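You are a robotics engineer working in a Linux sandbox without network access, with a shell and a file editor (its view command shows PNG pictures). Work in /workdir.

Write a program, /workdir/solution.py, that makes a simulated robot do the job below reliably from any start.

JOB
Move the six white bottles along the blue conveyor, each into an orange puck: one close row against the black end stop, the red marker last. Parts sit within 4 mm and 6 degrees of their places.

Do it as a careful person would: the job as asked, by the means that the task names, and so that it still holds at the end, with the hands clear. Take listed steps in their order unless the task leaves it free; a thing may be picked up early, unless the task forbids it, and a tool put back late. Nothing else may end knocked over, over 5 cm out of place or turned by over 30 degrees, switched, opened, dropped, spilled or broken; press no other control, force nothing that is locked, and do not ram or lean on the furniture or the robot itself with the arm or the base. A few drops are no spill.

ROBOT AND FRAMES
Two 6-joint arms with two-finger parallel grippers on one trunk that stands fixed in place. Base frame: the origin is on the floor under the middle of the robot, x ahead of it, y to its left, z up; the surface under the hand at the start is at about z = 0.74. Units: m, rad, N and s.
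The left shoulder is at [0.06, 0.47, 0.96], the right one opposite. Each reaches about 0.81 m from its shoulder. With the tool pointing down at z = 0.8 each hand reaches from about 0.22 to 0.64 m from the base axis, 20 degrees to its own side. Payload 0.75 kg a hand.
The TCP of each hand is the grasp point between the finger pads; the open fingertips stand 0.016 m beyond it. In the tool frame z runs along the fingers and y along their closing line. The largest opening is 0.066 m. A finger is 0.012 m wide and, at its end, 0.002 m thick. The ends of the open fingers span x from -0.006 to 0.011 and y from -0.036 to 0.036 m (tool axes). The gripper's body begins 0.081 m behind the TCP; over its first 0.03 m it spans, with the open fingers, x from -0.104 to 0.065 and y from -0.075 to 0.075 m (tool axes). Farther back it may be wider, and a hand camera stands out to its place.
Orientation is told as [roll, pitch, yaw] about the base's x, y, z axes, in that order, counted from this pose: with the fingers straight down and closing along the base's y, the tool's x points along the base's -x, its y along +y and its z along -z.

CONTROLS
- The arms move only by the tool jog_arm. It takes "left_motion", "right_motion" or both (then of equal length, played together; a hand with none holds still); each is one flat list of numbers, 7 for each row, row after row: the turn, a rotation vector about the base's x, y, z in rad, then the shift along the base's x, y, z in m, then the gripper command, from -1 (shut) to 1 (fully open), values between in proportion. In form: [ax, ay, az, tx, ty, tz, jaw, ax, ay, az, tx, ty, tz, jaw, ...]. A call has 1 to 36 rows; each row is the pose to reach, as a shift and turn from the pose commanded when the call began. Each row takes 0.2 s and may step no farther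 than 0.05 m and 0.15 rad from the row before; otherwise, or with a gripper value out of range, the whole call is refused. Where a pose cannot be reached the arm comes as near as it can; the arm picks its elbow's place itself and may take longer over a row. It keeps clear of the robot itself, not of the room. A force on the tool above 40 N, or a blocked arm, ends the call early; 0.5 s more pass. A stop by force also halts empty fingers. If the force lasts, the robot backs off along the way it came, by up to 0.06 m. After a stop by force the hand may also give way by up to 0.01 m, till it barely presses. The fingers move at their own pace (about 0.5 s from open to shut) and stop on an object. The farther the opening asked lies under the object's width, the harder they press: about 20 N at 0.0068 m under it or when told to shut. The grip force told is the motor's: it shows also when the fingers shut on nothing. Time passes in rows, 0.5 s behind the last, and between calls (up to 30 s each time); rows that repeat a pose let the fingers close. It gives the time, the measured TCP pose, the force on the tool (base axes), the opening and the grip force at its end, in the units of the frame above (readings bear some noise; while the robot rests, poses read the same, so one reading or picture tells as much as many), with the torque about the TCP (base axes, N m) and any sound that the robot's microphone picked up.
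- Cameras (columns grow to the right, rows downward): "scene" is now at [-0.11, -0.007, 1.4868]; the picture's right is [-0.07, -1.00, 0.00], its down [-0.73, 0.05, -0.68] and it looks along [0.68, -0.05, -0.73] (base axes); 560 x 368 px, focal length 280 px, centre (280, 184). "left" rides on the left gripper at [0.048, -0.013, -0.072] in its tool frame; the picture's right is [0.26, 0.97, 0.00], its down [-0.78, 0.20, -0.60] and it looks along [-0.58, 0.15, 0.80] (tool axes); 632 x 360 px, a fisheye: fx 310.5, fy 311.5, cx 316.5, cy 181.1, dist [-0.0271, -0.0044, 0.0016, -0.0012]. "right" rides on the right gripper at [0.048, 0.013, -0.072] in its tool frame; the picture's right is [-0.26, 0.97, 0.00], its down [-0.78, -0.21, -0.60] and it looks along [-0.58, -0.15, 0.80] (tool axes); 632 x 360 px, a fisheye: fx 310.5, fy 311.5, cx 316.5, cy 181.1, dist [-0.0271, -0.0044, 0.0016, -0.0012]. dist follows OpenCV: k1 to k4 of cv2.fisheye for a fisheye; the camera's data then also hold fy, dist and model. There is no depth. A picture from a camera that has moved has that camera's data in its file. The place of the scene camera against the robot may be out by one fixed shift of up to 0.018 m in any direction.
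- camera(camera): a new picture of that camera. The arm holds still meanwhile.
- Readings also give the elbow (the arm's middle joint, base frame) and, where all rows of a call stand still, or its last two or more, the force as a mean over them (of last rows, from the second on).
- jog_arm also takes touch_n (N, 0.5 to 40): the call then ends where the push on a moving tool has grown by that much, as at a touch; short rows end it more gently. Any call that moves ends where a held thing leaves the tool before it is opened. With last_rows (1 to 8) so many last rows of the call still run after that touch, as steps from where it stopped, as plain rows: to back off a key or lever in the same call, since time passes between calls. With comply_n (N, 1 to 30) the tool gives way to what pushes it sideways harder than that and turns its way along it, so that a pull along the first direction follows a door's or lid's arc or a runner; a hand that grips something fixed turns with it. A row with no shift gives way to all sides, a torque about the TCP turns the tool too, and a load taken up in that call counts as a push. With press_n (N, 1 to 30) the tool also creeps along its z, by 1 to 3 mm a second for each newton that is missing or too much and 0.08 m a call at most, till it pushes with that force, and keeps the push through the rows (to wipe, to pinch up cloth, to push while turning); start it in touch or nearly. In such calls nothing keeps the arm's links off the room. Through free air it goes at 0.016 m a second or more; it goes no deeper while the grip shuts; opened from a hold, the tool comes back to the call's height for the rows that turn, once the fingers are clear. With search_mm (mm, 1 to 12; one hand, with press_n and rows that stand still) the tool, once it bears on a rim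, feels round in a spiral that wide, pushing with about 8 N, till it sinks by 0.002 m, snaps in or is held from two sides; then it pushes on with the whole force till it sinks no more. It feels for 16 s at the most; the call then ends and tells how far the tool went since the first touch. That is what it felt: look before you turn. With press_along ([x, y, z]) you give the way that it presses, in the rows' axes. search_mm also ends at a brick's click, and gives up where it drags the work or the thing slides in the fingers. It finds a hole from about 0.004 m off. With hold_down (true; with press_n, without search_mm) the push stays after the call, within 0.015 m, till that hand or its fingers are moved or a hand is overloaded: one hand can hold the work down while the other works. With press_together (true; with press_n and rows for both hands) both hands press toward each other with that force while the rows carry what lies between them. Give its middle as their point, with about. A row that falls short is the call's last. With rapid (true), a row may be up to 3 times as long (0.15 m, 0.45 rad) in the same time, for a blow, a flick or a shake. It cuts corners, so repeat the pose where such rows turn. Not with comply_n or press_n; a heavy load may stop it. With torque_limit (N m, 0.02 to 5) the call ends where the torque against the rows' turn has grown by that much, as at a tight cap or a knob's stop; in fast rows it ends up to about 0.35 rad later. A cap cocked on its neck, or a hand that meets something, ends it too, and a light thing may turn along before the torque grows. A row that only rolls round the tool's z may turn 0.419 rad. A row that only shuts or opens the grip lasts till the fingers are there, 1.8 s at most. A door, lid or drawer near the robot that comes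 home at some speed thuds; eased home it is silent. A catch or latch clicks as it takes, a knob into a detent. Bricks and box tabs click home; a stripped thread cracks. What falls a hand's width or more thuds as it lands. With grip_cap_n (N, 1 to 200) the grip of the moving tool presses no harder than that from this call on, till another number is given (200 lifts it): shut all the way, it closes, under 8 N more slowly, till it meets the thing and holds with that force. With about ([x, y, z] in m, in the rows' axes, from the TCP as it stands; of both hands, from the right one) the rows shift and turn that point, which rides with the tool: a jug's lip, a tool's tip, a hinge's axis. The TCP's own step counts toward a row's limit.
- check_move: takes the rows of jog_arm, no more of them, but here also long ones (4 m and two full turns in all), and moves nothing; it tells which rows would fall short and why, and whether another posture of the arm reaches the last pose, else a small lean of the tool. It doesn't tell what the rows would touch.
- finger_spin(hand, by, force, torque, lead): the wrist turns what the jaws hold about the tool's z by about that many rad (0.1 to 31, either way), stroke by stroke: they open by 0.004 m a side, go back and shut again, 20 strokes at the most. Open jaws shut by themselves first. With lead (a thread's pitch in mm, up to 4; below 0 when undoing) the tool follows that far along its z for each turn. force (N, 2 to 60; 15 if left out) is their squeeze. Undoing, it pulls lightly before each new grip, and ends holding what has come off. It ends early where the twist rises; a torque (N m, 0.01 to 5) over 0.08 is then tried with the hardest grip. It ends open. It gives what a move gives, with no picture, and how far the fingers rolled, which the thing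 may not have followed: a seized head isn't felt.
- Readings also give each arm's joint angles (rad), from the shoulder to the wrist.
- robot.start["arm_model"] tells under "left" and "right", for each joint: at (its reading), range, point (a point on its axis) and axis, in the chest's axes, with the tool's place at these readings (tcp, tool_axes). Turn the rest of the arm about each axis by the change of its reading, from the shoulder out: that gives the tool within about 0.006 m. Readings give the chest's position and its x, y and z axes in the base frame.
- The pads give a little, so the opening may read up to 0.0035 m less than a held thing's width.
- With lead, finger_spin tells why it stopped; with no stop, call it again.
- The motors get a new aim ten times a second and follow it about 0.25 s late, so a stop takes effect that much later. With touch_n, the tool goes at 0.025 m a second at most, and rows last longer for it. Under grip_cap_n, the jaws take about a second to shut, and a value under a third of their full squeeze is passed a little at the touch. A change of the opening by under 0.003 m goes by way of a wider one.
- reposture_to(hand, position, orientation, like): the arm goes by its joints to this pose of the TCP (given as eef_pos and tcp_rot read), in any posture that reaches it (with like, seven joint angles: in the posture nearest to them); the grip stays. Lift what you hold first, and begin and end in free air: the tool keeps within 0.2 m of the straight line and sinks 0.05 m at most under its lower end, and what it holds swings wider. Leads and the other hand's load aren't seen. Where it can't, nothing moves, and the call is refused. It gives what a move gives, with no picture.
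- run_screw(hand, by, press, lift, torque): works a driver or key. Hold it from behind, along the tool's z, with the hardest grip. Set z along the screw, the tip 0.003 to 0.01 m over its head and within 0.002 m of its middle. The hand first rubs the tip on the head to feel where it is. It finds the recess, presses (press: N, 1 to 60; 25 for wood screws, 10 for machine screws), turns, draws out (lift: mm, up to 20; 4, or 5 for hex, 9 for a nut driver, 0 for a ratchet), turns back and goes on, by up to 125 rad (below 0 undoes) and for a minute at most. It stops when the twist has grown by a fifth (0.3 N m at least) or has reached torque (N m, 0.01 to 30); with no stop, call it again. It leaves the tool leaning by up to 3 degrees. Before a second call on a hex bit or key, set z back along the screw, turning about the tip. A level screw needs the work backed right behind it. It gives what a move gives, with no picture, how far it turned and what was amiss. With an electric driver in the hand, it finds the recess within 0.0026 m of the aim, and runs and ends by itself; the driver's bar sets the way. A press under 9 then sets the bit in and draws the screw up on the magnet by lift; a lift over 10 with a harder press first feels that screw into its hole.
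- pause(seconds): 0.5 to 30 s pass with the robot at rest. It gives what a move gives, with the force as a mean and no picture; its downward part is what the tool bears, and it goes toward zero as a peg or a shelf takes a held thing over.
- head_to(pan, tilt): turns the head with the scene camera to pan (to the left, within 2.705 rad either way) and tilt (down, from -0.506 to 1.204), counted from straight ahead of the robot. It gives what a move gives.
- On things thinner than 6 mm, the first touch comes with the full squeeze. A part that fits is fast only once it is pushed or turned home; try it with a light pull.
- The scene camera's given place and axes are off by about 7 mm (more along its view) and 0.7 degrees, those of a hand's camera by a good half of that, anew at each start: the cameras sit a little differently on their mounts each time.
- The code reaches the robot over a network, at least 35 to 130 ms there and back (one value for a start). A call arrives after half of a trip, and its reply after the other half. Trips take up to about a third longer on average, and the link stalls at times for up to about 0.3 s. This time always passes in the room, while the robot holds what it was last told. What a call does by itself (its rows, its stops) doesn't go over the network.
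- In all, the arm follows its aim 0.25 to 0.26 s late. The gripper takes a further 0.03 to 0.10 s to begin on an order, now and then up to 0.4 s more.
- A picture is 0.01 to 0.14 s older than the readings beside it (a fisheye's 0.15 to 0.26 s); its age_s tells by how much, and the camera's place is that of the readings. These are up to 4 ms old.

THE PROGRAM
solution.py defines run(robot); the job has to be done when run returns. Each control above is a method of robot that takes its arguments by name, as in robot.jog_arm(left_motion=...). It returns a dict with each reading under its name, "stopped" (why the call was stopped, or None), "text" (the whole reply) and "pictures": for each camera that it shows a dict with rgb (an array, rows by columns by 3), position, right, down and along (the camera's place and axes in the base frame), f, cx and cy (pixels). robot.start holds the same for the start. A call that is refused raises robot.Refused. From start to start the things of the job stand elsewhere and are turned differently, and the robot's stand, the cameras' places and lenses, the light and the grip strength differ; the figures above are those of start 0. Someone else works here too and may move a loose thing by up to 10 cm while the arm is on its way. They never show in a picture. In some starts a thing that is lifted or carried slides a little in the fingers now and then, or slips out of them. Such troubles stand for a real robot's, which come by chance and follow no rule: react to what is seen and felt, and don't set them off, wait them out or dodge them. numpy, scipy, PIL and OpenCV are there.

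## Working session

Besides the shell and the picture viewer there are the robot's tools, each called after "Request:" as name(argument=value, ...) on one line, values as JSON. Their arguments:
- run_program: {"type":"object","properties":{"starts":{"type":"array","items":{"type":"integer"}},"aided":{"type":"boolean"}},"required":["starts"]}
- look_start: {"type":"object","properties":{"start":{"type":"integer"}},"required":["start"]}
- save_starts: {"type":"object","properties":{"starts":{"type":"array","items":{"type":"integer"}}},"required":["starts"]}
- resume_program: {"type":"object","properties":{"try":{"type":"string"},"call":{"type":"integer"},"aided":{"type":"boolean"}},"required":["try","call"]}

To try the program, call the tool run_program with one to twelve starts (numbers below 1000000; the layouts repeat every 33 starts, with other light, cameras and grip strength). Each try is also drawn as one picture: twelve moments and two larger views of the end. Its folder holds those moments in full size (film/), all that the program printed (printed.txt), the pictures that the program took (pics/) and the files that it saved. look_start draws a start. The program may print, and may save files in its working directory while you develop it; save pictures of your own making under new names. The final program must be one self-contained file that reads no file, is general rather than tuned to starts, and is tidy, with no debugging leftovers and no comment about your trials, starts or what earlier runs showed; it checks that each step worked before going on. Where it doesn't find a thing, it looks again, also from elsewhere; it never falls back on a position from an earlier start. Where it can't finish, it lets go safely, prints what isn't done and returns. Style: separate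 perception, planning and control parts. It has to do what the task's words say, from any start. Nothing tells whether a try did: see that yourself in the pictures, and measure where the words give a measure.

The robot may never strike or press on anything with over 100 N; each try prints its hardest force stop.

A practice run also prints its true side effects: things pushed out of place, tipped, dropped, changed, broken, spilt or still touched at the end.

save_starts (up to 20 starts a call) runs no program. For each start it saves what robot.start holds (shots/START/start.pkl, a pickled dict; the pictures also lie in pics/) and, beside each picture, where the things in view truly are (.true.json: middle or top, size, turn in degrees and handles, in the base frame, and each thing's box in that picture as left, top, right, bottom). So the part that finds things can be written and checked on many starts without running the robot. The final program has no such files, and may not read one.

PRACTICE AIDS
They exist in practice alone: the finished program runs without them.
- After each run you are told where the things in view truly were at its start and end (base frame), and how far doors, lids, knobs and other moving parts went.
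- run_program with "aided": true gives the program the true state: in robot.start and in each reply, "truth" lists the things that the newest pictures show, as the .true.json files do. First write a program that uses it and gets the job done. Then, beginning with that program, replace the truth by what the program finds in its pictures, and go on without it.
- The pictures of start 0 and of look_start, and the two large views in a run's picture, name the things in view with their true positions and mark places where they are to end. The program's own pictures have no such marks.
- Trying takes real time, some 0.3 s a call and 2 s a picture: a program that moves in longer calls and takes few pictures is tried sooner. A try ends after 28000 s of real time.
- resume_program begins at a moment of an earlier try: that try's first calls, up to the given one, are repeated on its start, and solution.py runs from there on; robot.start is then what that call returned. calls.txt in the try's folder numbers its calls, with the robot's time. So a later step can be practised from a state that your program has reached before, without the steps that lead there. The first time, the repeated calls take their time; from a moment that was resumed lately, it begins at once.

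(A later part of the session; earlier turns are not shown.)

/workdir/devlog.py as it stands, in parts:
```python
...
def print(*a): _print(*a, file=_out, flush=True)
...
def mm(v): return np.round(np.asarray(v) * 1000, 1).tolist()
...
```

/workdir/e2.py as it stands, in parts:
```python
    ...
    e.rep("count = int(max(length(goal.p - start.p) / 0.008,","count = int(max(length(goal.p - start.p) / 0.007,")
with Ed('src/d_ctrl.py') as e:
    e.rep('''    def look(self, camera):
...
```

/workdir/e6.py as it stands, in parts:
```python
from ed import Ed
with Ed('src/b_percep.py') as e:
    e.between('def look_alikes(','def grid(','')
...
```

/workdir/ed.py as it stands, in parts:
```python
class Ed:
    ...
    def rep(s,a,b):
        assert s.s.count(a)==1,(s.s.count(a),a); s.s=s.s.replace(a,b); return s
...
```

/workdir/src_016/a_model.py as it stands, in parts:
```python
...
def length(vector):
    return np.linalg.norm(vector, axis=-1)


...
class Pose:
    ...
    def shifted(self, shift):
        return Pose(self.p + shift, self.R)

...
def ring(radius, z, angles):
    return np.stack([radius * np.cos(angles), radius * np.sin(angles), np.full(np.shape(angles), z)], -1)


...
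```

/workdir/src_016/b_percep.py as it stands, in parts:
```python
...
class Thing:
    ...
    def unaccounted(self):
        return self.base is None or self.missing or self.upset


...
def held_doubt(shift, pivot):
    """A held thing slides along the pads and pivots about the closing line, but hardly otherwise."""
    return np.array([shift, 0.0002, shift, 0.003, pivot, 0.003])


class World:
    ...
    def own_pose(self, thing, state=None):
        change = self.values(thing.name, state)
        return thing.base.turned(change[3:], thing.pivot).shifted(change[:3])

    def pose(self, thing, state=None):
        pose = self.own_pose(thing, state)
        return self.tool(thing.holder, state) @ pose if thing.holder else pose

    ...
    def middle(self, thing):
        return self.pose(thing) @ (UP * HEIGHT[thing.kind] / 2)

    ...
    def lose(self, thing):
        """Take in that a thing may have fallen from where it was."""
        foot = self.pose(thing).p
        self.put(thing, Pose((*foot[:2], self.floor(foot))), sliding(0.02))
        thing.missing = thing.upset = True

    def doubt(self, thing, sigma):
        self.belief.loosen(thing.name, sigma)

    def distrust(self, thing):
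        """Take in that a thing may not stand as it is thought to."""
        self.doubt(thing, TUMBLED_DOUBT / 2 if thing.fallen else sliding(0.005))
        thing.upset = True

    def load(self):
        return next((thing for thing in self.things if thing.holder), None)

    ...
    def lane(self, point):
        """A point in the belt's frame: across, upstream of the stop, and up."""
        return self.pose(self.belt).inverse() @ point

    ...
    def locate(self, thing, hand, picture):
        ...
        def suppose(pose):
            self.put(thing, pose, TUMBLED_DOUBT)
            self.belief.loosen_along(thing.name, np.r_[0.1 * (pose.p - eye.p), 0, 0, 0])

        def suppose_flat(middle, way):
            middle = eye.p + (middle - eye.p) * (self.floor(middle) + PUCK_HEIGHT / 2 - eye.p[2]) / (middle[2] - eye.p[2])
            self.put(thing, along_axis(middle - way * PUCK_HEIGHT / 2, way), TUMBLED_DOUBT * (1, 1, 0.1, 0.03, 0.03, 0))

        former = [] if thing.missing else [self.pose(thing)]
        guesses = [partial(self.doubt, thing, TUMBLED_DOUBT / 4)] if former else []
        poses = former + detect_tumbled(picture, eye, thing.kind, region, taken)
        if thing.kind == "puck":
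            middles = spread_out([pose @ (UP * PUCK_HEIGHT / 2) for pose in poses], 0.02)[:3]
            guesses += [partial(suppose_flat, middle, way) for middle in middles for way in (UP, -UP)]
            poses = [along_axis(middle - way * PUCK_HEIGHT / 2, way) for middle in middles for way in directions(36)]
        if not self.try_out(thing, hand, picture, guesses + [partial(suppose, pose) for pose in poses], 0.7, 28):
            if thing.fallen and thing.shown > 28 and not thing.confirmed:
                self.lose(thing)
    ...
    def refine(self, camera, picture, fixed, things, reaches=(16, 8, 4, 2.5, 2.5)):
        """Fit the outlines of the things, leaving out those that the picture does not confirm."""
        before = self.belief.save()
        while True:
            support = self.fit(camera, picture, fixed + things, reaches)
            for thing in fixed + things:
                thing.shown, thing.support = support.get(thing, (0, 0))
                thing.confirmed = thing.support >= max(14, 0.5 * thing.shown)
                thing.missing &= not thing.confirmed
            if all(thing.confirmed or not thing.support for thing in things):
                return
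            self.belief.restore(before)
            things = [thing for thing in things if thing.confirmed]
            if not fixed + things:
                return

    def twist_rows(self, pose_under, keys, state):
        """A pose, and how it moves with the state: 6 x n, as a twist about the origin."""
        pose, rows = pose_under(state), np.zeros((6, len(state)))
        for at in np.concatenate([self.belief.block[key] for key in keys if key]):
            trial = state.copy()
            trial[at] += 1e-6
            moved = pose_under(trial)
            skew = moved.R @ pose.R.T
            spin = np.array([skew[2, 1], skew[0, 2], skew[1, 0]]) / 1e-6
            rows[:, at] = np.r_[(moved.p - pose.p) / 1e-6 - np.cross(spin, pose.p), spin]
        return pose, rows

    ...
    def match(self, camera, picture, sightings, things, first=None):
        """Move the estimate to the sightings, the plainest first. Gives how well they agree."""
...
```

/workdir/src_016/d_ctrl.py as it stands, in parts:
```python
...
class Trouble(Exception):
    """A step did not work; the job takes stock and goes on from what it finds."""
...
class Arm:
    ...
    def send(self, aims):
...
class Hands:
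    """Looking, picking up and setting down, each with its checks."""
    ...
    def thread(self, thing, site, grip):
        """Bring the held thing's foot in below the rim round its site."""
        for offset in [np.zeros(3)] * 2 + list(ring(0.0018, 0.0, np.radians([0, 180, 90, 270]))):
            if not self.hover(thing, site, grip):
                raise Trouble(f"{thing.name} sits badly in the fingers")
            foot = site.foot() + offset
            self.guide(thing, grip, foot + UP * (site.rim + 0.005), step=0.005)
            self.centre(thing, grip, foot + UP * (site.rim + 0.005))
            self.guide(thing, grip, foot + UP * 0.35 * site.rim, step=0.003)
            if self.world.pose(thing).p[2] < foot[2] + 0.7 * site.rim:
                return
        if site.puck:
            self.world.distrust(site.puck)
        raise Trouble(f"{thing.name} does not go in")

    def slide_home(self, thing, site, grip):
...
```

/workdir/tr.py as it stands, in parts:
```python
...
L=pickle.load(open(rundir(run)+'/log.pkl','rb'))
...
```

```bash
cd /workdir && cat src/e_job.py; cat devlog.py; cat exp6.py
```

```text
# ======================================================================================
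# The job
# ======================================================================================

BATCH = 3
JOB_TOLERANCE = 0.004
PLACE_TOLERANCE = 0.0025
PUCK_SHORTFALLS = (0.0015, 0.01, 0.02, 0.03, 0.045)
MAX_STEPS = 90
MAX_REPEATS = 5
MAX_CORRECTIONS = 4
HEAD_POSES = ((0.0, 0.8), (0.0, 0.95), (0.25, 0.7), (-0.25, 0.7))


class Job:
    """Decides each next carry from how things stand, so that it can go on after any trouble."""

    def __init__(self, robot):
        self.robot, self.hands = robot, Hands(robot)
        self.world = self.hands.world
        self.corrections, self.sought = 0, set()
        self.surveyed = self.checked = False

    def lane(self, thing):
        return self.world.lane(self.world.pose(thing).p)

    def on_belt(self, things):
        standing = [thing for thing in self.world.standing() if thing in things and self.lane(thing)[2] > -0.02]
        return sorted(standing, key=lambda thing: self.lane(thing)[1])

    def row(self):
        """The pucks that stand in line behind the stop."""
        pucks = self.on_belt(self.world.pucks)
        return [puck for index, puck in enumerate(pucks) if self.lane(puck)[1] < slot(index) + 0.07]

    def misplacement(self, thing, index):
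        return sideways(self.lane(thing) - (0.0, slot(index), 0.0))

    # Looking.

    def survey(self):
        hands, world = self.hands, self.world
        for pan, tilt in HEAD_POSES:
            if world.belt.base is None:
                hands.overview(pan, tilt)
        if world.belt.base is None:
            raise Trouble("the conveyor is not to be seen")
        belt = world.pose(world.belt)
        middle = np.array([belt.p[0] - 0.13, 0.04, TABLE_Z])
        for hand, side, own_end in (("left", 1, (belt @ (-0.03, 0.66, 0.0), 0.5, 0.24)), ("right", -1, (belt @ (0.0, 0.03, 0.0), -1.2, 0.2))):
            for along, swing in ((0.04, -0.4), (0.0, 0.2), (0.15, -0.8), (-0.08, -0.2)):
                if hand not in world.aligned:
                    hands.view(hand, middle + (0, side * along, 0), side * swing, 0.28)
            if hand not in world.aligned:
                raise Trouble(f"the {hand} camera and the scene camera do not agree")
            hands.view(hand, *own_end)
        self.surveyed = True

    def viewpoints(self, thing):
        """Where to look for a thing: where it was, with the head (None), all over; and close by once it is glimpsed."""
        world, belt = self.world, self.world.pose(self.world.belt)
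        last_seen = [(world.middle(thing), swing, 0.26) for swing in (0.5, -0.7) if thing.base is not None]
        lane = [(belt @ (0.0, along, 0.03), 0.0, 0.24) for along in (0.75, 0.55, 0.3, 0.1)]
        table = [(belt @ (-0.17, along, TABLE_Z - BELT_Z), 0.0, 0.3) for along in (0.0, 0.2, 0.4, 0.6, 0.8)]
        close_swings = [0.0, -0.8, 0.8, -1.3, 1.3]
        for view in last_seen + [None] + lane + table:
            while thing.base is not None and not thing.missing and close_swings:
                yield world.middle(thing), close_swings.pop(0), 0.17
            yield view

    def search(self):
        """Look for each thing that is unaccounted for, unless that has been in vain."""
        hands, world = self.hands, self.world
        self.sought = {thing for thing in self.sought if thing.unaccounted()}
        for thing in world.things:
            for view in self.viewpoints(thing):
                if thing in self.sought or not thing.unaccounted():
                    break
                if view is None:
                    hands.overview()
                    continue
                picture = hands.view(nearer_hand(view[0]), *view)
                if picture and thing.base is not None and thing.unaccounted():
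                    world.locate(thing, hands.active, picture)
            else:
                self.sought.add(thing)

    def check_row(self):
        """Measure the finished row afresh."""
        world = self.world
        for thing in self.on_belt(world.things):
            world.doubt(thing, sliding(0.001))
        for index in (5.5, 3.5, 1.5, 0):
            self.hands.view("right", world.pose(world.belt) @ (0.0, slot(index), 0.04), -0.3, 0.17)
        self.checked = True

    # Carrying.

    def bring(self, thing, sites):
        """Carry a thing to one of the sites, or half way for the other hand."""
        carry = plan_route(self.world, thing, sites)
        if carry is None:
            raise Trouble(f"{thing.name} is out of reach")
        self.checked = False
        self.hands.pick(thing, carry.hand, carry.source)
        self.hands.set_down(thing, carry.site, carry.target)

    def stand_up(self, thing):
        carry = plan_righting(self.world, thing)
        if carry is None:
            self.world.distrust(thing)
            raise Trouble(f"{thing.name} has fallen out of reach")
        self.checked = False
        self.hands.pick(thing, carry.hand, carry.source)
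        self.hands.lift(thing)
        self.hands.set_down(thing, carry.site, carry.target)

    def spare(self, things, used):
        """The next of these things to take: one in the row's way, else from the table, and as near the stop as may be."""
        def rank(thing):
            _, along, height = self.lane(thing)
            place = 1 if height < -0.02 else 0 if along < slot(BOTTLES + 2) else 2
            return place, length(self.world.pose(thing).p - SHOULDER["right"])

        free = [thing for thing in self.world.standing() if thing in things and thing not in used]
        if not free:
            self.sought.clear()
            raise Trouble(f"a {things[0].kind} is not to be found")
        return min(free, key=rank)

    def step(self):
        """Do the next piece of the job, three pucks and three bottles at a time. False once none is left."""
        world, row = self.world, self.row()
        bottles = [world.bottle_in(puck) for puck in row]
        empty = [puck for puck, bottle in zip(row, bottles) if not bottle]
        fallen = [thing for thing in world.things if thing.fallen]
        if fallen:
            self.stand_up(fallen[0])
        elif len(row) < min(BOTTLES, (len(row) - len(empty)) // BATCH * BATCH + BATCH):
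            self.bring(self.spare(world.pucks, row), row_sites(world, row, PUCK_SHORTFALLS))
        elif empty:
            self.bring(self.spare(world.bottles, bottles), [puck_site(world, row, empty[0])])
        elif not self.on_belt([world.marker]) or self.misplacement(world.marker, BOTTLES) > 0.02:
            self.bring(self.spare([world.marker], []), row_sites(world, row, (0.0,)))
        elif not self.checked:
            self.check_row()
        else:
            return self.correct(row, bottles)
        return True

    def correct(self, row, bottles):
        """Shift a piece of the finished row that is off its place. False if none is, or it is no use trying again."""
        world = self.world
        pieces = [*zip(row, bottles), (world.marker, world.marker)]
        off = [index for index, piece in enumerate(pieces) if any(self.misplacement(part, index) > PLACE_TOLERANCE for part in piece)]
        if not off or self.corrections == MAX_CORRECTIONS:
            return False
        self.corrections += 1
        crowded = [index for index in off if self.lane(pieces[index][0])[1] < slot(index)]
        index = crowded[-1] if crowded else off[0]
        thing = pieces[index][1]
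        site = puck_site(world, row, row[index]) if index < BOTTLES else row_sites(world, row, (0.0,))[0]
        shift = plan_shift(world, thing, site)
        if shift is None:
            raise Trouble(f"{thing.name} is out of reach")
        self.checked = False
        self.hands.pick(thing, shift.hand, shift.source)
        self.hands.slide_home(thing, site, shift.target)
        self.hands.release(thing, site)
        return True

    # The course of the job.

    def recover(self):
        if self.hands.active:
            self.hands.get_clear()
        if self.world.load():
            self.hands.put_away()

    def work(self):
        """Take step after step until the job is done or the same trouble keeps coming back."""
        troubles, troubled = Counter(), False
        for _ in range(MAX_STEPS):
            try:
                if troubled:
                    self.recover()
                troubled = False
                if not self.surveyed:
                    self.survey()
                self.search()
                if not self.step():
                    return
            except Trouble as trouble:
                print(f"Trouble: {trouble}")
                troubled = True
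                troubles[str(trouble)] += 1
                if self.hands.active:
                    self.world.snags.append(self.world.tool(self.hands.active))
                if troubles[str(trouble)] == MAX_REPEATS:
                    return

    def wind_down(self):
        """Leave nothing in the fingers, and take the hands away."""
        for _ in range(MAX_REPEATS):
            try:
                if self.hands.active and (self.world.load() or not self.checked):
                    self.hands.get_clear()
                if self.world.load():
                    self.hands.let_go()
                self.hands.park()
                return
            except Trouble as trouble:
                print(f"Trouble: {trouble}")
                self.checked = False

    def undone(self):
        """What is left of the job, in words."""
        if not self.surveyed:
            return ["the row is not begun"]
        world, row, left = self.world, self.row(), []
        for index, puck in enumerate(row + [None] * (BOTTLES - len(row))):
            if puck is None or not world.bottle_in(puck):
                left.append(f"place {index + 1} has no {'bottle' if puck else 'puck'}")
            elif max(self.misplacement(part, index) for part in (puck, world.bottle_in(puck))) > JOB_TOLERANCE:
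                left.append(f"the bottle of place {index + 1} is off its place")
        if not self.on_belt([world.marker]) or self.misplacement(world.marker, BOTTLES) > JOB_TOLERANCE:
            left.append("the marker does not close the row")
        return left + [f"{thing.name} has fallen" for thing in world.things if thing.fallen]

    def run(self):
        for hand in HANDS:
            self.world.observe_fingers(hand, Picture(self.robot.start["pictures"][hand]))
        try:
            self.work()
        finally:
            self.wind_down()
        left = self.undone()
        print("Not done: " + "; ".join(left) + "." if left else "Done: six bottles in pucks and the marker stand in a close row.")


def run(robot):
    Job(robot).run()


# ---- development wrapper
import pickle, time, traceback
LOG = []
_print = print
_out = open('out.txt', 'w')
def print(*a): _print(*a, file=_out, flush=True)
def _slim(r):
    r = dict(r); r.pop('text', None)
    if r.get('pictures'):
        r['pictures'] = {c: dict(p, rgb=cv2.imencode('.png', np.ascontiguousarray(p['rgb']))[1].tobytes()) for c, p in r['pictures'].items()}
    return r
class Logged:
    def __init__(s, robot):
        s._r = robot; s.start = robot.start; s.Refused = robot.Refused; s.truth = robot.start.get('truth'); s.n = 0
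        LOG.append(('start', {}, _slim(robot.start)))
    def __getattr__(s, name):
        def call(**kw):
            s.n += 1
            try:
                r = getattr(s._r, name)(**kw)
            except s.Refused as e:
                LOG.append((name, kw, str(e))); raise
            LOG.append((name, kw, _slim(r)))
            s.truth = r.get('truth')
            if r.get('stopped'): print('   STOPPED', s.n, r['stopped'])
            return r
        return call
_KIND = {'orange puck': 'puck', 'white bottle': 'bottle', 'red lot marker': 'marker'}
def mm(v): return np.round(np.asarray(v) * 1000, 1).tolist()
def true_of(robot, world, thing):
    c = [x for x in robot.truth or [] if _KIND.get(x['name']) == thing.kind]
    p = world.pose(thing) @ (UP * HEIGHT[thing.kind] / 2)
    if not c: return 'est %s' % mm(p)
    x = min(c, key=lambda x: length(p - x['centre']))
    return 'true %s t%s err %s' % ([round(v * 1000) for v in x['centre']], x['tilt'], mm(p - x['centre']))
def _wrap(owner, name, after, before=None):
    f = owner[name] if isinstance(owner, dict) else getattr(owner, name)
    def g(*a, **k):
        b = before(*a, **k) if before else None
        r = f(*a, **k)
        after(r, b, *a, **k)
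        return r
    if isinstance(owner, dict): owner[name] = g
    else: setattr(owner, name, g)
_R = {}
def _st(w): return ''.join('-' if t.base is None else 'C' if t.confirmed else 'M' if t.missing else '.' for t in w.things)
def _obs(r, b, w, cam, pic):
    print('  ', _R['r'].n, 'look', cam, _st(w), mm(w.pose(w.belt).p[:2]) if w.belt.base is not None else None)
_wrap(World, 'observe', _obs)
def _g(g): return g and np.degrees([np.arctan2(-g.axes[0, 1], g.axes[1, 1]), np.arctan2(-g.axes[2, 0], -g.axes[2, 2])]).round().tolist()
def _c(r): return r and (r.hand, mm(r.site.foot()), mm(r.site.end())[1], round(float(r.cost), 2), _g(r.source), _g(r.target))
_wrap(globals(), 'plan_route', lambda r, b, w, t, foot: print(_R['r'].n, t.name, mm(w.pose(t).p), '->', _c(r)))
_wrap(globals(), 'plan_righting', lambda r, b, w, t: print(_R['r'].n, 'RIGHTING', t.name, mm(w.middle(t)), 'lean %.0f' % np.degrees(w.pose(t).lean()), '->', _c(r)))
_wrap(World, 'locate', lambda r, b, w, t, hand, pic: print('   LOCATE', t.name, 'M' * int(t.missing) + 'U' * int(t.upset) + 'F' * int(t.fallen), 'lean %.0f' % np.degrees(w.pose(t).lean()), t.support, t.shown, true_of(_R['r'], w, t)))
def _held(w): return next((t for t in w.things if t.holder), None)
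def _tr(w): return true_of(_R['r'], w, _held(w)) if _held(w) else ''
_wrap(Arm, 'settle', lambda r, b, a, goal, point, *_: print('   settle', b[1], mm(r), a.robot.n - b[0], _tr(a.world)), lambda a, goal, point, *_: (a.robot.n, mm(goal @ point - a.tool @ point)))
_wrap(Hands, 'pick', lambda r, b, h, t, hand, g: print('   gripped', h.world.opening[hand], h.arms[hand].reply[hand + '_grasp_force'], _tr(h.world)))
_wrap(World, 'observe_load', lambda r, b, w, t, pic: print('   held', t.confirmed, 'shift', mm(w.own_pose(t).p - b.p), 'turn', np.degrees(b.turn_to(w.own_pose(t))).round(1).tolist(), 'lean %.1f' % np.degrees(w.pose(t).lean()), _tr(w)), lambda w, t, pic: w.own_pose(t))
_wrap(Hands, 'guide', lambda r, b, h, t, g, *feet, **_: print('   guide', mm(h.world.pose(t).p - feet[-1]), _tr(h.world), h.arms[t.holder].reply[t.holder + '_wrist_force']))
_wrap(Hands, 'release', lambda r, b, h, t, site: print('   placed', true_of(h.robot, h.world, t), 'off', mm(h.world.pose(t).p - site.end())))
_wrap(globals(), 'plan_shift', lambda r, b, w, t, site: print(_R['r'].n, 'SHIFT', t.name, r and (r.hand, round(float(r.cost), 2))))
_wrap(Job, 'check_row', lambda r, b, j: print('   ROW', [mm(j.lane(t)[:2] - (0, slot(k))) for k, t in enumerate(j.row() + [j.world.marker])], [mm(j.lane(t)[:2] - (0, slot(k))) for k, t in enumerate(j.on_belt(j.world.bottles))]))
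_run = run
def run(robot):
    t0 = time.time()
    try:
        _R['r'] = Logged(robot); _run(_R['r'])
    except Exception:
        print(traceback.format_exc())
    finally:
        print('sim', next(l[2]['time_s'] for l in LOG[::-1] if isinstance(l[2], dict) and 'time_s' in l[2]), 'calls', len(LOG), 'pictures', sum(l[0] == 'camera' for l in LOG), 'real', round(time.time() - t0), 'cpu', round(time.process_time()))
        if type(robot).__name__ != 'Replay': pickle.dump(LOG, open('log.pkl', 'wb'))
        _out.close(); _print('done')

_follow = Arm.follow
_D = {'n': 0, 'rng': None}
def _drop_follow(arm, poses):
    w = arm.world; load = w.load()
    if _D['rng'] is None: _D['rng'] = np.random.default_rng(int(time.time() * 1e3) % 2 ** 31)
    rng = _D['rng']
    if load and load.holder == arm.hand and len(poses) > 6 and _D['n'] < 6:
        across = np.array([w.lane(p @ w.own_pose(load).p)[0] for p in poses])
        if across.min() < -0.08 and across.max() > -0.01 and rng.random() < (0.8 if load.kind == 'marker' else 0.4 if load.kind == 'puck' else 0.3):
            want = -rng.uniform(0.04, 0.09) if load.kind == 'bottle' else -rng.uniform(0.012, 0.06)
            k = int(np.argmin(np.abs(across - want)))
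            last = poses[k].shifted((want - across[k]) * w.pose(w.belt).R[:, 0])
            _follow(arm, poses[:k] + [last]); _D['n'] += 1
            arm.opening = min(GRIP_WIDTH[load.kind] + 0.012, MAX_OPENING)
            try: arm.send([arm.aim] * 3)
            except Trouble: pass
            print('DROP', load.name, mm(want))
            raise Trouble('dev drop %d' % _D['n'])
    _follow(arm, poses)
Arm.follow = _drop_follow
```

```bash
cd /workdir && cat dv.py snap.py tr.py ed.py; ls runs | tail -30; sed -n '/^41[0-9]\|^40[0-9]/,/^46[0-9]/p' runs/017_start3/out.txt | head -70
```

```text
import os; os.environ["OMP_NUM_THREADS"]=os.environ["OPENBLAS_NUM_THREADS"]="1"
import sys,pickle,json,time,types,numpy as np,cv2
from PIL import Image
np.set_printoptions(suppress=True,precision=1,linewidth=200)
import glob
def rundir(run): return sorted(glob.glob(f'/workdir/runs/{run}*'),key=len)[0]
def load():
    m=types.ModuleType('sol'); sys.modules['sol']=m
    for f in sorted(glob.glob('/workdir/src/[a-e]_*.py')): exec(compile(open(f).read(),f,'exec'),m.__dict__)
    return m
S=load()
def sheet(ims,cols,name='/workdir/v/a.png'):
    h=max(i.shape[0] for i in ims); w=max(i.shape[1] for i in ims); rows=(len(ims)+cols-1)//cols
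    W=np.zeros((rows*h,cols*w,3),np.uint8)
    for i,m in enumerate(ims): W[i//cols*h:i//cols*h+m.shape[0],i%cols*w:i%cols*w+m.shape[1]]=m
    Image.fromarray(W).save(name)
def draw(w,cam,data,s=1,owners=None):
    pic=S.Picture(data); im=cv2.resize(data['rgb'],None,fx=s,fy=s,interpolation=cv2.INTER_CUBIC)
    for e in w.edges(cam,pic,owners or [w.belt]+w.known(),w.belief.mean,2.5):
        for p,m,sh in zip(e.pixels,e.misfit,e.sharp):
            cv2.circle(im,tuple(np.round((p+.5)*s-.5).astype(int).tolist()),0 if s<1.5 else 1,(255,0,255) if not sh else (0,255,0) if abs(m)<1.5 else (255,255,0),-1)
    return im
KIND={'orange puck':'puck','white bottle':'bottle','red lot marker':'marker'}
def errs(w,truth):
    out=[]
    for t in w.known():
        c=[x for x in truth if KIND.get(x['name'])==t.kind]
        if not c: continue
        p=w.pose(t)@[0,0,.014 if t.kind=='puck' else .048]
        d=min((p-np.array(x['centre']) for x in c),key=np.linalg.norm); out.append((t,d))
    return out
def loadlog(run):
    d=rundir(run)
    L=pickle.load(open(d+'/log.pkl','rb'))
    for n,k,r in L:
        if isinstance(r,dict):
            for p in (r.get('pictures') or {}).values(): p['rgb']=cv2.imdecode(np.frombuffer(p['rgb'],np.uint8),1)
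    return L
def pics(run,idx,cols=2,s=1):
    L=loadlog(run); ims=[]
    for i in idx:
        im=list(L[i][2]['pictures'].values())[0]['rgb']; im=cv2.resize(im,None,fx=s,fy=s,interpolation=cv2.INTER_AREA if s<1 else cv2.INTER_CUBIC)
        cv2.putText(im,str(i),(5,20),0,0.7,(255,255,0),2); ims.append(im)
    sheet(ims,cols)
def snaps(run):
    d=rundir(run)
    return pickle.load(open(d+'/snaps.pkl','rb'))
_LC={}
def look(run,i,which=0):
    if run not in _LC: _LC[run]=(pickle.load(open(rundir(run)+'/log.pkl','rb')),snaps(run))
    L,sn=_LC[run]
    _,cam,w=[s for s in sn if s[0]==i][which]
    r=L[i][2]; p=r['pictures'][cam]
    w=pickle.loads(w)
    if not hasattr(w,'aligned'): w.aligned={'left','right'}
    return w,cam,dict(p,rgb=cv2.imdecode(np.frombuffer(p['rgb'],np.uint8),1)),r.get('truth')
def st(w): return ''.join('-' if t.base is None else 'C' if t.confirmed else 'M' if t.missing else '.' for t in w.things)
def label(im,t):
    cv2.putText(im,str(t),(5,20),0,0.6,(255,255,0),2); return im
import os; os.environ["OMP_NUM_THREADS"]=os.environ["OPENBLAS_NUM_THREADS"]="1"
# replays a run with its own solution.py; saves the world before each look
import sys,os,types,copy,pickle,glob,numpy as np,cv2
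def loadlog(d):
    L=pickle.load(open(d+'/log.pkl','rb'))
    return L
def dec(r):
    r=dict(r)
    if r.get('pictures'): r['pictures']={c:dict(p,rgb=cv2.imdecode(np.frombuffer(p['rgb'],np.uint8),1)) for c,p in r['pictures'].items()}
    return r
class Replay:
    class Refused(Exception): pass
    def __init__(s,L): s.L=L; s.i=0; s.start=dec(L[0][2])
    def __getattr__(s,name):
        def call(**kw):
            s.i+=1
            if s.i>=len(s.L) or s.L[s.i][0]!=name: raise SystemExit('diverged at %d'%s.i)
            r=s.L[s.i][2]
            if isinstance(r,str): raise s.Refused(r)
            return dec(r)
        return call
for run in sys.argv[1:]:
    d=glob.glob(f'/workdir/runs/{run}*')[0]
    os.makedirs('/tmp/rp'+run,exist_ok=True); os.chdir('/tmp/rp'+run)
    m=types.ModuleType('sol'); sys.modules['sol']=m
    exec(compile(open(d+'/solution.py').read(),'solution.py','exec'),m.__dict__)
    R=Replay(loadlog(d)); snaps=[]
    f=m.World.observe
    def g(w,cam,pic,*a,**k):
        snaps.append((R.i,cam,pickle.dumps(w)))
        return f(w,cam,pic,*a,**k)
    m.World.observe=g
    try: m.run(R)
    except SystemExit as e: print(e)
    pickle.dump(snaps,open(d+'/snaps.pkl','wb')); print(run,len(snaps),R.i,len(R.L))
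from dv import *
run,a,b=sys.argv[1],int(sys.argv[2]),int(sys.argv[3])
L=pickle.load(open(rundir(run)+'/log.pkl','rb'))
hand='right'
for i in range(a,min(b+1,len(L))):
    n,k,r=L[i]
    if not isinstance(r,dict): print(i,n,r); continue
    if n=='camera': print(i,n,k['camera']); continue
    s=''
    if n=='jog_arm':
        hand='left' if 'left_motion' in k else 'right'; rows=np.array(k[hand+'_motion']).reshape(-1,7); s=f'{hand[0]} {len(rows)} {(rows[-1,3:6]*1000).round(1)} {np.degrees(rows[-1,:3]).round(1)}'
    p=np.array(r[hand+'_eef_pos'])
    near=sorted([x for x in r.get('truth') or [] if x['name'] in KIND],key=lambda x:np.linalg.norm((p-x['centre'])[:2]))[:2]
    print(i,n[:5],s,'tcp',(p*1000).round(1),'F',r[hand+'_wrist_force'],'o',r[hand+'_opening'],[(x['name'][:1],[round(v*1000) for v in x['centre']],x['tilt']) for x in near],(r['stopped'] or '')[:60])
class Ed:
    def __init__(s,p): s.p='/workdir/'+p; s.s=open(s.p).read()
    def rep(s,a,b):
        assert s.s.count(a)==1,(s.s.count(a),a); s.s=s.s.replace(a,b); return s
    def between(s,a,b,new):
        assert s.s.count(a)==1,(s.s.count(a),a)
        i=s.s.index(a); j=s.s.index(b,i) if b else len(s.s); s.s=s.s[:i]+new+s.s[j:]; return s
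    def __enter__(s): return s
    def __exit__(s,t,*a):
        if t is None: open(s.p,'w').write(s.s)
012_start13
012_start15
012_start16
012_start17
012_start3
012_start5
012_start8
013_start17
014_start0
014_start2
014_start3
014_start4
014_start7
014_start9
015_start1
015_start17
015_start18
015_start19
015_start4
015_start5
016_start18
016_start19
016_start20
016_start4
017_start0
017_start2
017_start3
017_start6
017_start7
017_start9
411 bottle 3 [414.1, 50.6, 740.0] -> ('right', [617.0, -167.6, 808.0], -168.6, 0.2, [56.0, 20.0], [9.0, 20.0])
   414 look right CC......CC.CC [616.3, -345.7]
   settle [0.7, -0.8, 0.5] [0.7, -0.8, 0.5] 0 
   gripped 0.0272 31.5 true [409, 53, 788] t1 err [4.5, -2.4, 0.2]
   418 look right .CCCC..C.CC.. [616.4, -345.7]
   held True shift [-0.9, -0.9, 1.4] turn [0.4, 0.1, -0.2] lean 0.7 true [614, -166, 887] t1 err [2.7, -2.8, 0.5]
   guide [-1.1, -0.7, -1.9] true [612, -165, 881] t0 err [3.6, -3.4, 0.3] [17.3, 10.3, 0.2]
   settle [1.1, 0.7, 1.9] [2.3, -0.3, -1.2] 4 true [611, -164, 884] t0 err [3.5, -3.5, 0.4]
   guide [6.1, 2.0, 13.5] true [615, -163, 878] t3 err [6.2, -3.1, -0.6] [2.6, 0.6, 10.9]
   426 look right .CCCC.CC.CC.. [616.4, -345.6]
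   held True shift [0.6, -0.6, 0.2] turn [0.3, 0.4, -0.1] lean 0.6 true [609, -165, 888] t5 err [6.1, -3.4, -0.8]
   guide [-2.2, 0.4, -2.0] true [608, -164, 881] t4 err [6.5, -3.3, 0.2] [16.9, 10.4, -0.8]
   settle [2.2, -0.4, 2.0] [1.5, 0.5, 1.5] 3 true [609, -165, 882] t4 err [6.0, -3.1, -0.3]
   guide [7.9, 1.2, 12.7] true [614, -164, 878] t7 err [9.1, -3.4, -1.4] [6.6, 3.8, 12.2]
   433 look right .CCCC.CC.CC.. [616.4, -345.6]
   held True shift [0.5, -0.1, 0.4] turn [0.1, 0.1, -0.0] lean 0.3 true [607, -165, 889] t9 err [8.4, -3.0, -1.0]
   guide [-0.7, 1.5, 0.2] true [609, -164, 885] t9 err [8.6, -2.4, -1.6] [-3.4, -0.6, 0.2]
   settle [0.7, -1.5, -0.2] [0.5, 0.8, -1.1] 1 true [609, -166, 886] t9 err [8.7, -2.3, -1.7]
   guide [8.0, 1.2, 11.8] true [612, -165, 878] t13 err [12.8, -2.2, -2.4] [4.8, 2.1, 10.4]
   438 look right .CCCC.CC.CC.. [616.4, -345.6]
   held True shift [0.5, -0.0, 0.4] turn [0.0, 0.1, -0.0] lean 0.3 true [604, -165, 896] t14 err [12.2, -2.2, -2.6]
   guide [-1.2, 0.1, -2.3] true [601, -165, 884] t14 err [12.6, -2.8, -3.1] [9.9, 4.7, -1.6]
   settle [1.2, -0.1, 2.3] [-0.8, 0.3, -1.8] 1 true [603, -166, 888] t14 err [12.2, -2.2, -3.0]
   guide [7.0, 1.3, 11.1] true [605, -165, 879] t17 err [15.4, -2.0, -4.0] [2.7, 0.4, 9.8]
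   443 look right .CCCC.CC.CC.. [616.4, -345.6]
   held True shift [-0.1, 0.1, 0.2] turn [-0.0, 0.1, 0.0] lean 0.3 true [600, -167, 892] t19 err [15.6, -1.7, -3.8]
   guide [-0.2, -0.1, -2.4] true [601, -164, 885] t19 err [15.3, -2.2, -4.2] [0.6, 0.2, 1.3]
   settle [0.2, 0.1, 2.4] [0.2, 0.1, 2.4] 0 true [601, -164, 885] t19 err [15.3, -2.2, -4.2]
   guide [5.4, 0.8, 10.9] true [604, -164, 879] t18 err [16.6, -1.7, -4.2] [10.4, 6.1, 7.7]
   447 look right .CCCC.CC..C.. [616.4, -345.5]
   held True shift [21.5, 0.0, -14.3] turn [-0.0, 17.0, 0.0] lean 17.2 true [599, -166, 894] t20 err [4.5, -3.3, -0.4]
   449 look right ..C.C..C.CC.. [616.4, -345.5]
   held True shift [0.5, 0.3, -0.3] turn [-0.1, 0.4, 0.1] lean 0.7 true [611, -163, 889] t3 err [3.8, -4.8, -0.6]
   guide [-2.0, -0.1, -2.7] true [611, -165, 882] t3 err [3.6, -4.8, -1.5] [5.4, 3.6, 0.0]
   settle [2.0, 0.1, 2.7] [0.1, 0.3, 1.6] 1 true [613, -164, 883] t2 err [3.2, -5.9, -1.4]
   guide [5.7, 2.2, 12.5] true [615, -163, 878] t2 err [5.7, -4.8, -1.6] [0.6, -0.5, 10.2]
Trouble: bottle 3 does not go in
   457 look right .....C...CC.. [616.5, -345.5]
   held True shift [1.1, -0.1, -1.7] turn [0.0, 0.7, -0.0] lean 0.7 true [513, -172, 799] t4 err [4.0, -3.1, 0.3]
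   guide [-2.4, -0.7, -2.3] true [514, -173, 789] t4 err [3.9, -2.6, -0.1] [1.0, 1.1, 2.5]
   guide [1.3, 0.2, 1.7] true [515, -173, 789] t3 err [3.7, -2.5, -0.6] [2.7, 2.2, 4.9]
   462 look right .....C...CC.. [616.7, -345.5]
   placed true [513, -172, 788] t0 err [1.6, -2.6, 0.2] off [-5.4, 0.4, 0.0]
   464 look right .CCCCCCC..C.. [616.8, -345.5]
   LOCATE puck 5  lean 0 55 58 true [617, -167, 816] t0 err [2.9, -3.7, -0.0]
464 bottle 3 [514.4, -175.0, 740.0] -> ('right', [619.9, -170.7, 808.0], -168.4, 0.2, [33.0, 20.0], [48.0, 20.0])
```

```bash
cd /workdir && cat > t24.py <<'EOF'
import re,glob,numpy as np
tot={};rows=[]
for d in sorted(glob.glob('runs/01[4-7]_*')):
    try: L=open(d+'/out.txt').read().split('\n')
    except: continue
    kind=None
    for i,l in enumerate(L):
        m=re.match(r'\d+ (puck|bottle|marker)',l)
        if m: kind=m.group(1)
        if l.startswith('   settle') and i>0 and L[i-1].startswith('   guide') and L[i+1].startswith('   guide') and 'held' in L[i-2]:
            s=[eval(x) for x in re.findall(r'\[[^\]]*\]',l)[:2]]
            g=eval(re.findall(r'\[[^\]]*\]',L[i+1])[0])
            miss=g[2]>(7.7 if kind=='bottle' else 4.5)
            tot.setdefault(kind,[0,0]); tot[kind][0]+=1; tot[kind][1]+=miss
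            rows.append((kind,miss,s[1],g))
            if miss: print(d[5:],kind,s[0],s[1],g)
print(tot)
for k in ('bottle','puck'):
    a=np.array([r[2] for r in rows if r[0]==k and not r[1]]); print(k,np.percentile(np.hypot(a[:,0],a[:,1]),[50,90,99]).round(1))
    a=np.array([r[3] for r in rows if r[0]==k and not r[1]]); print(k,a.mean(0).round(1),a.std(0).round(1))
EOF
python3 t24.py; python3 tr.py 017_start3 416 426
```

```text
016_start4 puck [-1.6, 2.9, -1.7] [-3.5, 1.0, -3.5] [4.0, -1.4, 7.2]
017_start3 bottle [1.1, 0.7, 1.9] [2.3, -0.3, -1.2] [6.1, 2.0, 13.5]
017_start3 bottle [2.2, -0.4, 2.0] [1.5, 0.5, 1.5] [7.9, 1.2, 12.7]
017_start3 bottle [0.7, -1.5, -0.2] [0.5, 0.8, -1.1] [8.0, 1.2, 11.8]
017_start3 bottle [1.2, -0.1, 2.3] [-0.8, 0.3, -1.8] [7.0, 1.3, 11.1]
017_start3 bottle [0.2, 0.1, 2.4] [0.2, 0.1, 2.4] [5.4, 0.8, 10.9]
017_start3 bottle [2.0, 0.1, 2.7] [0.1, 0.3, 1.6] [5.7, 2.2, 12.5]
017_start7 puck [-0.7, -0.2, 0.6] [-0.7, -0.2, 0.6] [0.9, 1.5, 5.8]
{'puck': [85, 2], 'bottle': [82, 6], 'marker': [13, 0]}
bottle [0.7 1.4 1.8]
bottle [-0.2 -0.6 -0.8] [0.8 0.9 1.9]
puck [0.6 1.1 1.3]
puck [-0.2 -0.2 -0.8] [0.7 0.8 1.2]
416 jog_a r 3 [0. 0. 0.] [0. 0. 0.] tcp [405.4  56.4 840.3] F [-7.7, -9.7, 1.3] o 0.0272 [('w', [409, 53, 788], 1), ('o', [614, -62, 816], 0)] 
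417 jog_a r 26 [ 205.8 -222.   103.1] [  0.7   1.2 -47.1] tcp [ 611.2 -162.6  939.2] F [-13.6, -8.6, -3.9] o 0.0272 [('w', [614, -166, 887], 1), ('o', [617, -169, 816], 0)] 
418 camera right
419 jog_a r 2 [-3.2 -0.5  8.3] [ 1.3 -0.9  0.2] tcp [ 609.9 -162.5  933.5] F [17.3, 10.3, 0.2] o 0.0272 [('w', [612, -165, 881], 0), ('o', [617, -169, 816], 0)] 
420 jog_a r 2 [-0.   3.1 -9.2] [-0.5  0.3  0.3] tcp [ 609.1 -162.7  931.7] F [-7.4, -5.2, -4.3] o 0.0272 [('w', [612, -165, 879], 0), ('o', [617, -169, 816], 0)] 
421 jog_a r 2 [ 0.6  0.5 -5.8] [-0.3  0.6  0.4] tcp [ 609.5 -161.6  933.1] F [-14.2, -7.3, -3.4] o 0.0272 [('w', [612, -164, 880], 0), ('o', [617, -169, 816], 0)] 
422 jog_a r 2 [-0.4 -0.8  5.5] [ 0.1 -0.7 -0.2] tcp [ 610.7 -161.7  930.7] F [15.2, 8.5, 1.9] o 0.0272 [('w', [613, -164, 878], 0), ('o', [617, -169, 816], 0)] 
423 jog_a r 2 [ 1.5 -2.  17.3] [ 0.9 -0.9 -0.1] tcp [ 608.9 -161.8  936.6] F [1.0, 0.8, -6.4] o 0.0272 [('w', [611, -164, 884], 0), ('o', [617, -169, 816], 0)] 
424 jog_a r 8 [ -2.6   1.  -48.4] [-1.4  2.2 -0.3] tcp [ 613.9 -160.9  929.7] F [2.6, 0.6, 10.9] o 0.0271 [('w', [615, -163, 878], 3), ('o', [617, -168, 817], 2)] 
425 jog_a r 2 [ 2.5 -1.  33. ] [ 0.4 -0.6  0.3] tcp [ 609.7 -162.6  940. ] F [-13.7, -7.6, -3.8] o 0.0271 [('w', [609, -165, 888], 5), ('o', [617, -169, 816], 0)] 
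426 camera right
```

```bash
cd /workdir && python3 - <<'EOF'
from ed import Ed
with Ed('src/b_percep.py') as e:
    e.rep('''                thing.confirmed = thing.support >= max(14, 0.5 * thing.shown)
''','''                thing.confirmed = thing.support >= max(14, 0.5 * thing.shown) and not self.mistaken(thing)
''')
    e.rep('''    def twist_rows(self''','''    def mistaken(self, thing):
        """Whether a thing that is being sought has been put where another of its kind is."""
        return (thing.missing or thing.upset) and any(
            other.kind == thing.kind and not other.unaccounted() and length(self.middle(other) - self.middle(thing)) < 0.02
            for other in self.things)

    def twist_rows(self''')
    e.rep('''        former = [] if thing.missing else [self.pose(thing)]
''','''        thing.upset = True
        former = [] if thing.missing else [self.pose(thing)]
''')
with Ed('src/d_ctrl.py') as e:
    e.rep('''                return
        if site.puck:
            self.world.distrust(site.puck)
''','''                return
            self.world.doubt(thing, held_doubt(0.002, 0.08))
        if site.puck:
            self.world.distrust(site.puck)
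''')
EOF
grep -B4 -A8 "did not get round" runs/017_start6/out.txt | cut -c1-200 | head -60; python3 tr.py 017_start6 310 320
```

```text
   LOCATE puck 6 F lean 16 56 58 true [612, -68, 822] t16 err [-1.7, 1.7, 0.9]
209 RIGHTING puck 6 [610.3, -66.3, 822.9] lean 16 -> ('right', [520.0, -70.0, 740.0], -70.0, 1.35, [19.0, 30.0], [11.0, 45.0])
   211 look right ...C..C.C.... [614.3, -289.3]
   settle [-0.8, -1.7, -4.3] [-1.2, -2.1, -4.5] 4 
Trouble: the fingers did not get round puck 6
   222 look right ...C..C.C.... [614.3, -289.3]
   224 look right .C.CCCC.CC.C. [614.3, -289.3]
   LOCATE puck 6 F lean 16 55 58 true [612, -68, 822] t16 err [-2.0, 1.5, 0.8]
224 RIGHTING puck 6 [610.0, -66.5, 822.8] lean 16 -> ('right', [475.0, -100.0, 740.0], -100.0, 2.02, [-167.0, -29.0], [132.0, -45.0])
   226 look right ...CC.C.C.... [614.3, -289.3]
   settle [0.9, 0.7, -0.7] [0.9, 0.7, -0.7] 0 
   gripped 0.0484 32.9 true [612, -67, 822] t16 err [-2.3, -0.1, 1.0]
   230 look right ...CC.C.C.... [614.3, -289.3]
--
   314 look left .C..C........ [614.0, -289.2]
   placed true [615, 5, 816] t0 err [-0.5, 3.4, -0.0] off [1.4, -0.0, -0.0]
314 bottle 1 [612.2, 394.9, 802.0] -> ('left', [430.0, 80.0, 740.0], 80.0, 2.08, [2.0, -0.0], [-47.0, -0.0])
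   316 look left .......C..C.C [614.0, -289.2]
Trouble: the fingers did not get round bottle 1
   323 look left .......C..C.C [614.0, -289.2]
   325 look left .......C..C.C [614.0, -289.2]
   LOCATE bottle 1  lean 0 67 72 true [614, 391, 850] t0 err [-2.8, 3.6, 0.2]
325 bottle 1 [611.2, 394.6, 802.0] -> ('left', [430.0, 80.0, 740.0], 80.0, 2.08, [-28.0, -0.0], [-47.0, -0.0])
   327 look left .......C..C.C [614.0, -289.2]
   settle [0.2, 0.3, 0.6] [0.2, 0.3, 0.6] 0 
   gripped 0.0267 33.0 true [614, 390, 850] t0 err [-2.9, 4.6, 0.2]
   331 look left .......C..... [614.0, -289.2]
310 jog_a l 5 [  0.2 -18.6   4.3] [-0.6 -0.5  0.2] tcp [611.6   5.3 832.4] F [-14.0, 12.6, 1.5] o 0.0484 [('o', [615, 7, 817], 0), ('o', [617, -42, 816], 0)] 
311 jog_a l 2 [2.5 1.8 9.7] [-1.  -0.6  0.2] tcp [612.    3.5 831.8] F [14.5, -12.4, -1.3] o 0.0484 [('o', [615, 5, 816], 1), ('o', [617, -44, 816], 0)] 
312 jog_a l 3 [0. 0. 0.] [0. 0. 0.] tcp [612.    3.9 831.8] F [3.0, -1.0, -2.2] o 0.0567 [('o', [615, 5, 816], 0), ('o', [617, -48, 816], 0)] 
313 jog_a l 5 [-21.9  18.6  34.5] [-0.2 -0.3  0. ] tcp [591.2  22.1 863.4] F [12.3, -11.4, -2.9] o 0.0567 [('o', [615, 5, 816], 0), ('o', [617, -48, 816], 0)] 
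314 camera left
315 jog_a l 16 [ 26.3 374.1  58. ] [13.3 39.7 40.7] tcp [619.9 391.9 931. ] F [13.2, -2.0, -0.2] o 0.0415 [('w', [614, 391, 850], 0), ('w', [615, 443, 850], 0)] 
316 camera left
317 jog_a l 5 [ -1.3  -4.5 -49. ] [ 0.5  1.6 -0.5] tcp [615.9 390.3 890.2] F [3.7, -0.1, -0.6] o 0.0415 [('w', [614, 391, 850], 0), ('w', [615, 443, 850], 0)] 
318 pause  tcp [615.7 390.2 890.1] F [1.3, 0.1, 0.6] o 0.0415 [('w', [614, 391, 850], 0), ('w', [615, 443, 850], 0)] 
319 jog_a l 3 [0. 0. 0.] [0. 0. 0.] tcp [615.6 390.1 890.1] F [1.5, 0.5, 0.0] o 0.0415 [('w', [614, 391, 850], 0), ('w', [615, 443, 850], 0)] 
320 jog_a l 3 [0. 0. 0.] [0. 0. 0.] tcp [615.5 390.1 890. ] F [1.7, 1.1, 0.7] o 0.0415 [('w', [614, 391, 850], 0), ('w', [615, 443, 850], 0)] 
```

```bash
cd /workdir && cat > exp7.py <<'EOF'

_follow = Arm.follow
_D = {'n': 0, 'rng': np.random.default_rng(int(time.time() * 1e3) % 2 ** 31), 'm': 0, 'off': set()}
def _drop_follow(arm, poses):
    w = arm.world; load = w.load(); rng = _D['rng']
    if load and load.holder == arm.hand and len(poses) > 6:
        across = np.array([w.lane(p @ w.own_pose(load).p)[0] for p in poses])
        if across.min() < -0.08 and across.max() > -0.01 and (_D['m'] < 1 if load.kind == 'marker' else _D['n'] < 2 and rng.random() < 0.25):
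            want = -rng.uniform(0.04, 0.09) if load.kind == 'bottle' else -rng.uniform(0.012, 0.07)
            k = int(np.argmin(np.abs(across - want)))
            last = poses[k].shifted((want - across[k]) * w.pose(w.belt).R[:, 0])
            _follow(arm, poses[:k] + [last]); _D['m' if load.kind == 'marker' else 'n'] += 1
            arm.opening = min(GRIP_WIDTH[load.kind] + 0.012, MAX_OPENING)
            try: arm.send([arm.aim] * 3)
            except Trouble: pass
            print('DROP', load.name, mm(want))
            raise Trouble('dev drop %d' % (_D['n'] + _D['m']))
    _follow(arm, poses)
Arm.follow = _drop_follow
_guide = Hands.guide
def _off_guide(h, t, g, *feet, step):
    if step == 0.003 and t.name not in _D['off']:
        _D['off'].add(t.name)
        if _D['rng'].random() < 0.4:
            off = ring(0.005, 0.0, _D['rng'].uniform(0, 6.28)); print('DROP offset', t.name, mm(off))
            _guide(h, t, g, feet[0] + off + UP * 0.018, step=0.004)
            feet = [feet[0] + off]
    _guide(h, t, g, *feet, step=step)
Hands.guide = _off_guide
EOF
cat src/[a-e]_*.py devlog.py exp7.py > solution.py; python3 -m py_compile solution.py
```

```text
(no output)
```

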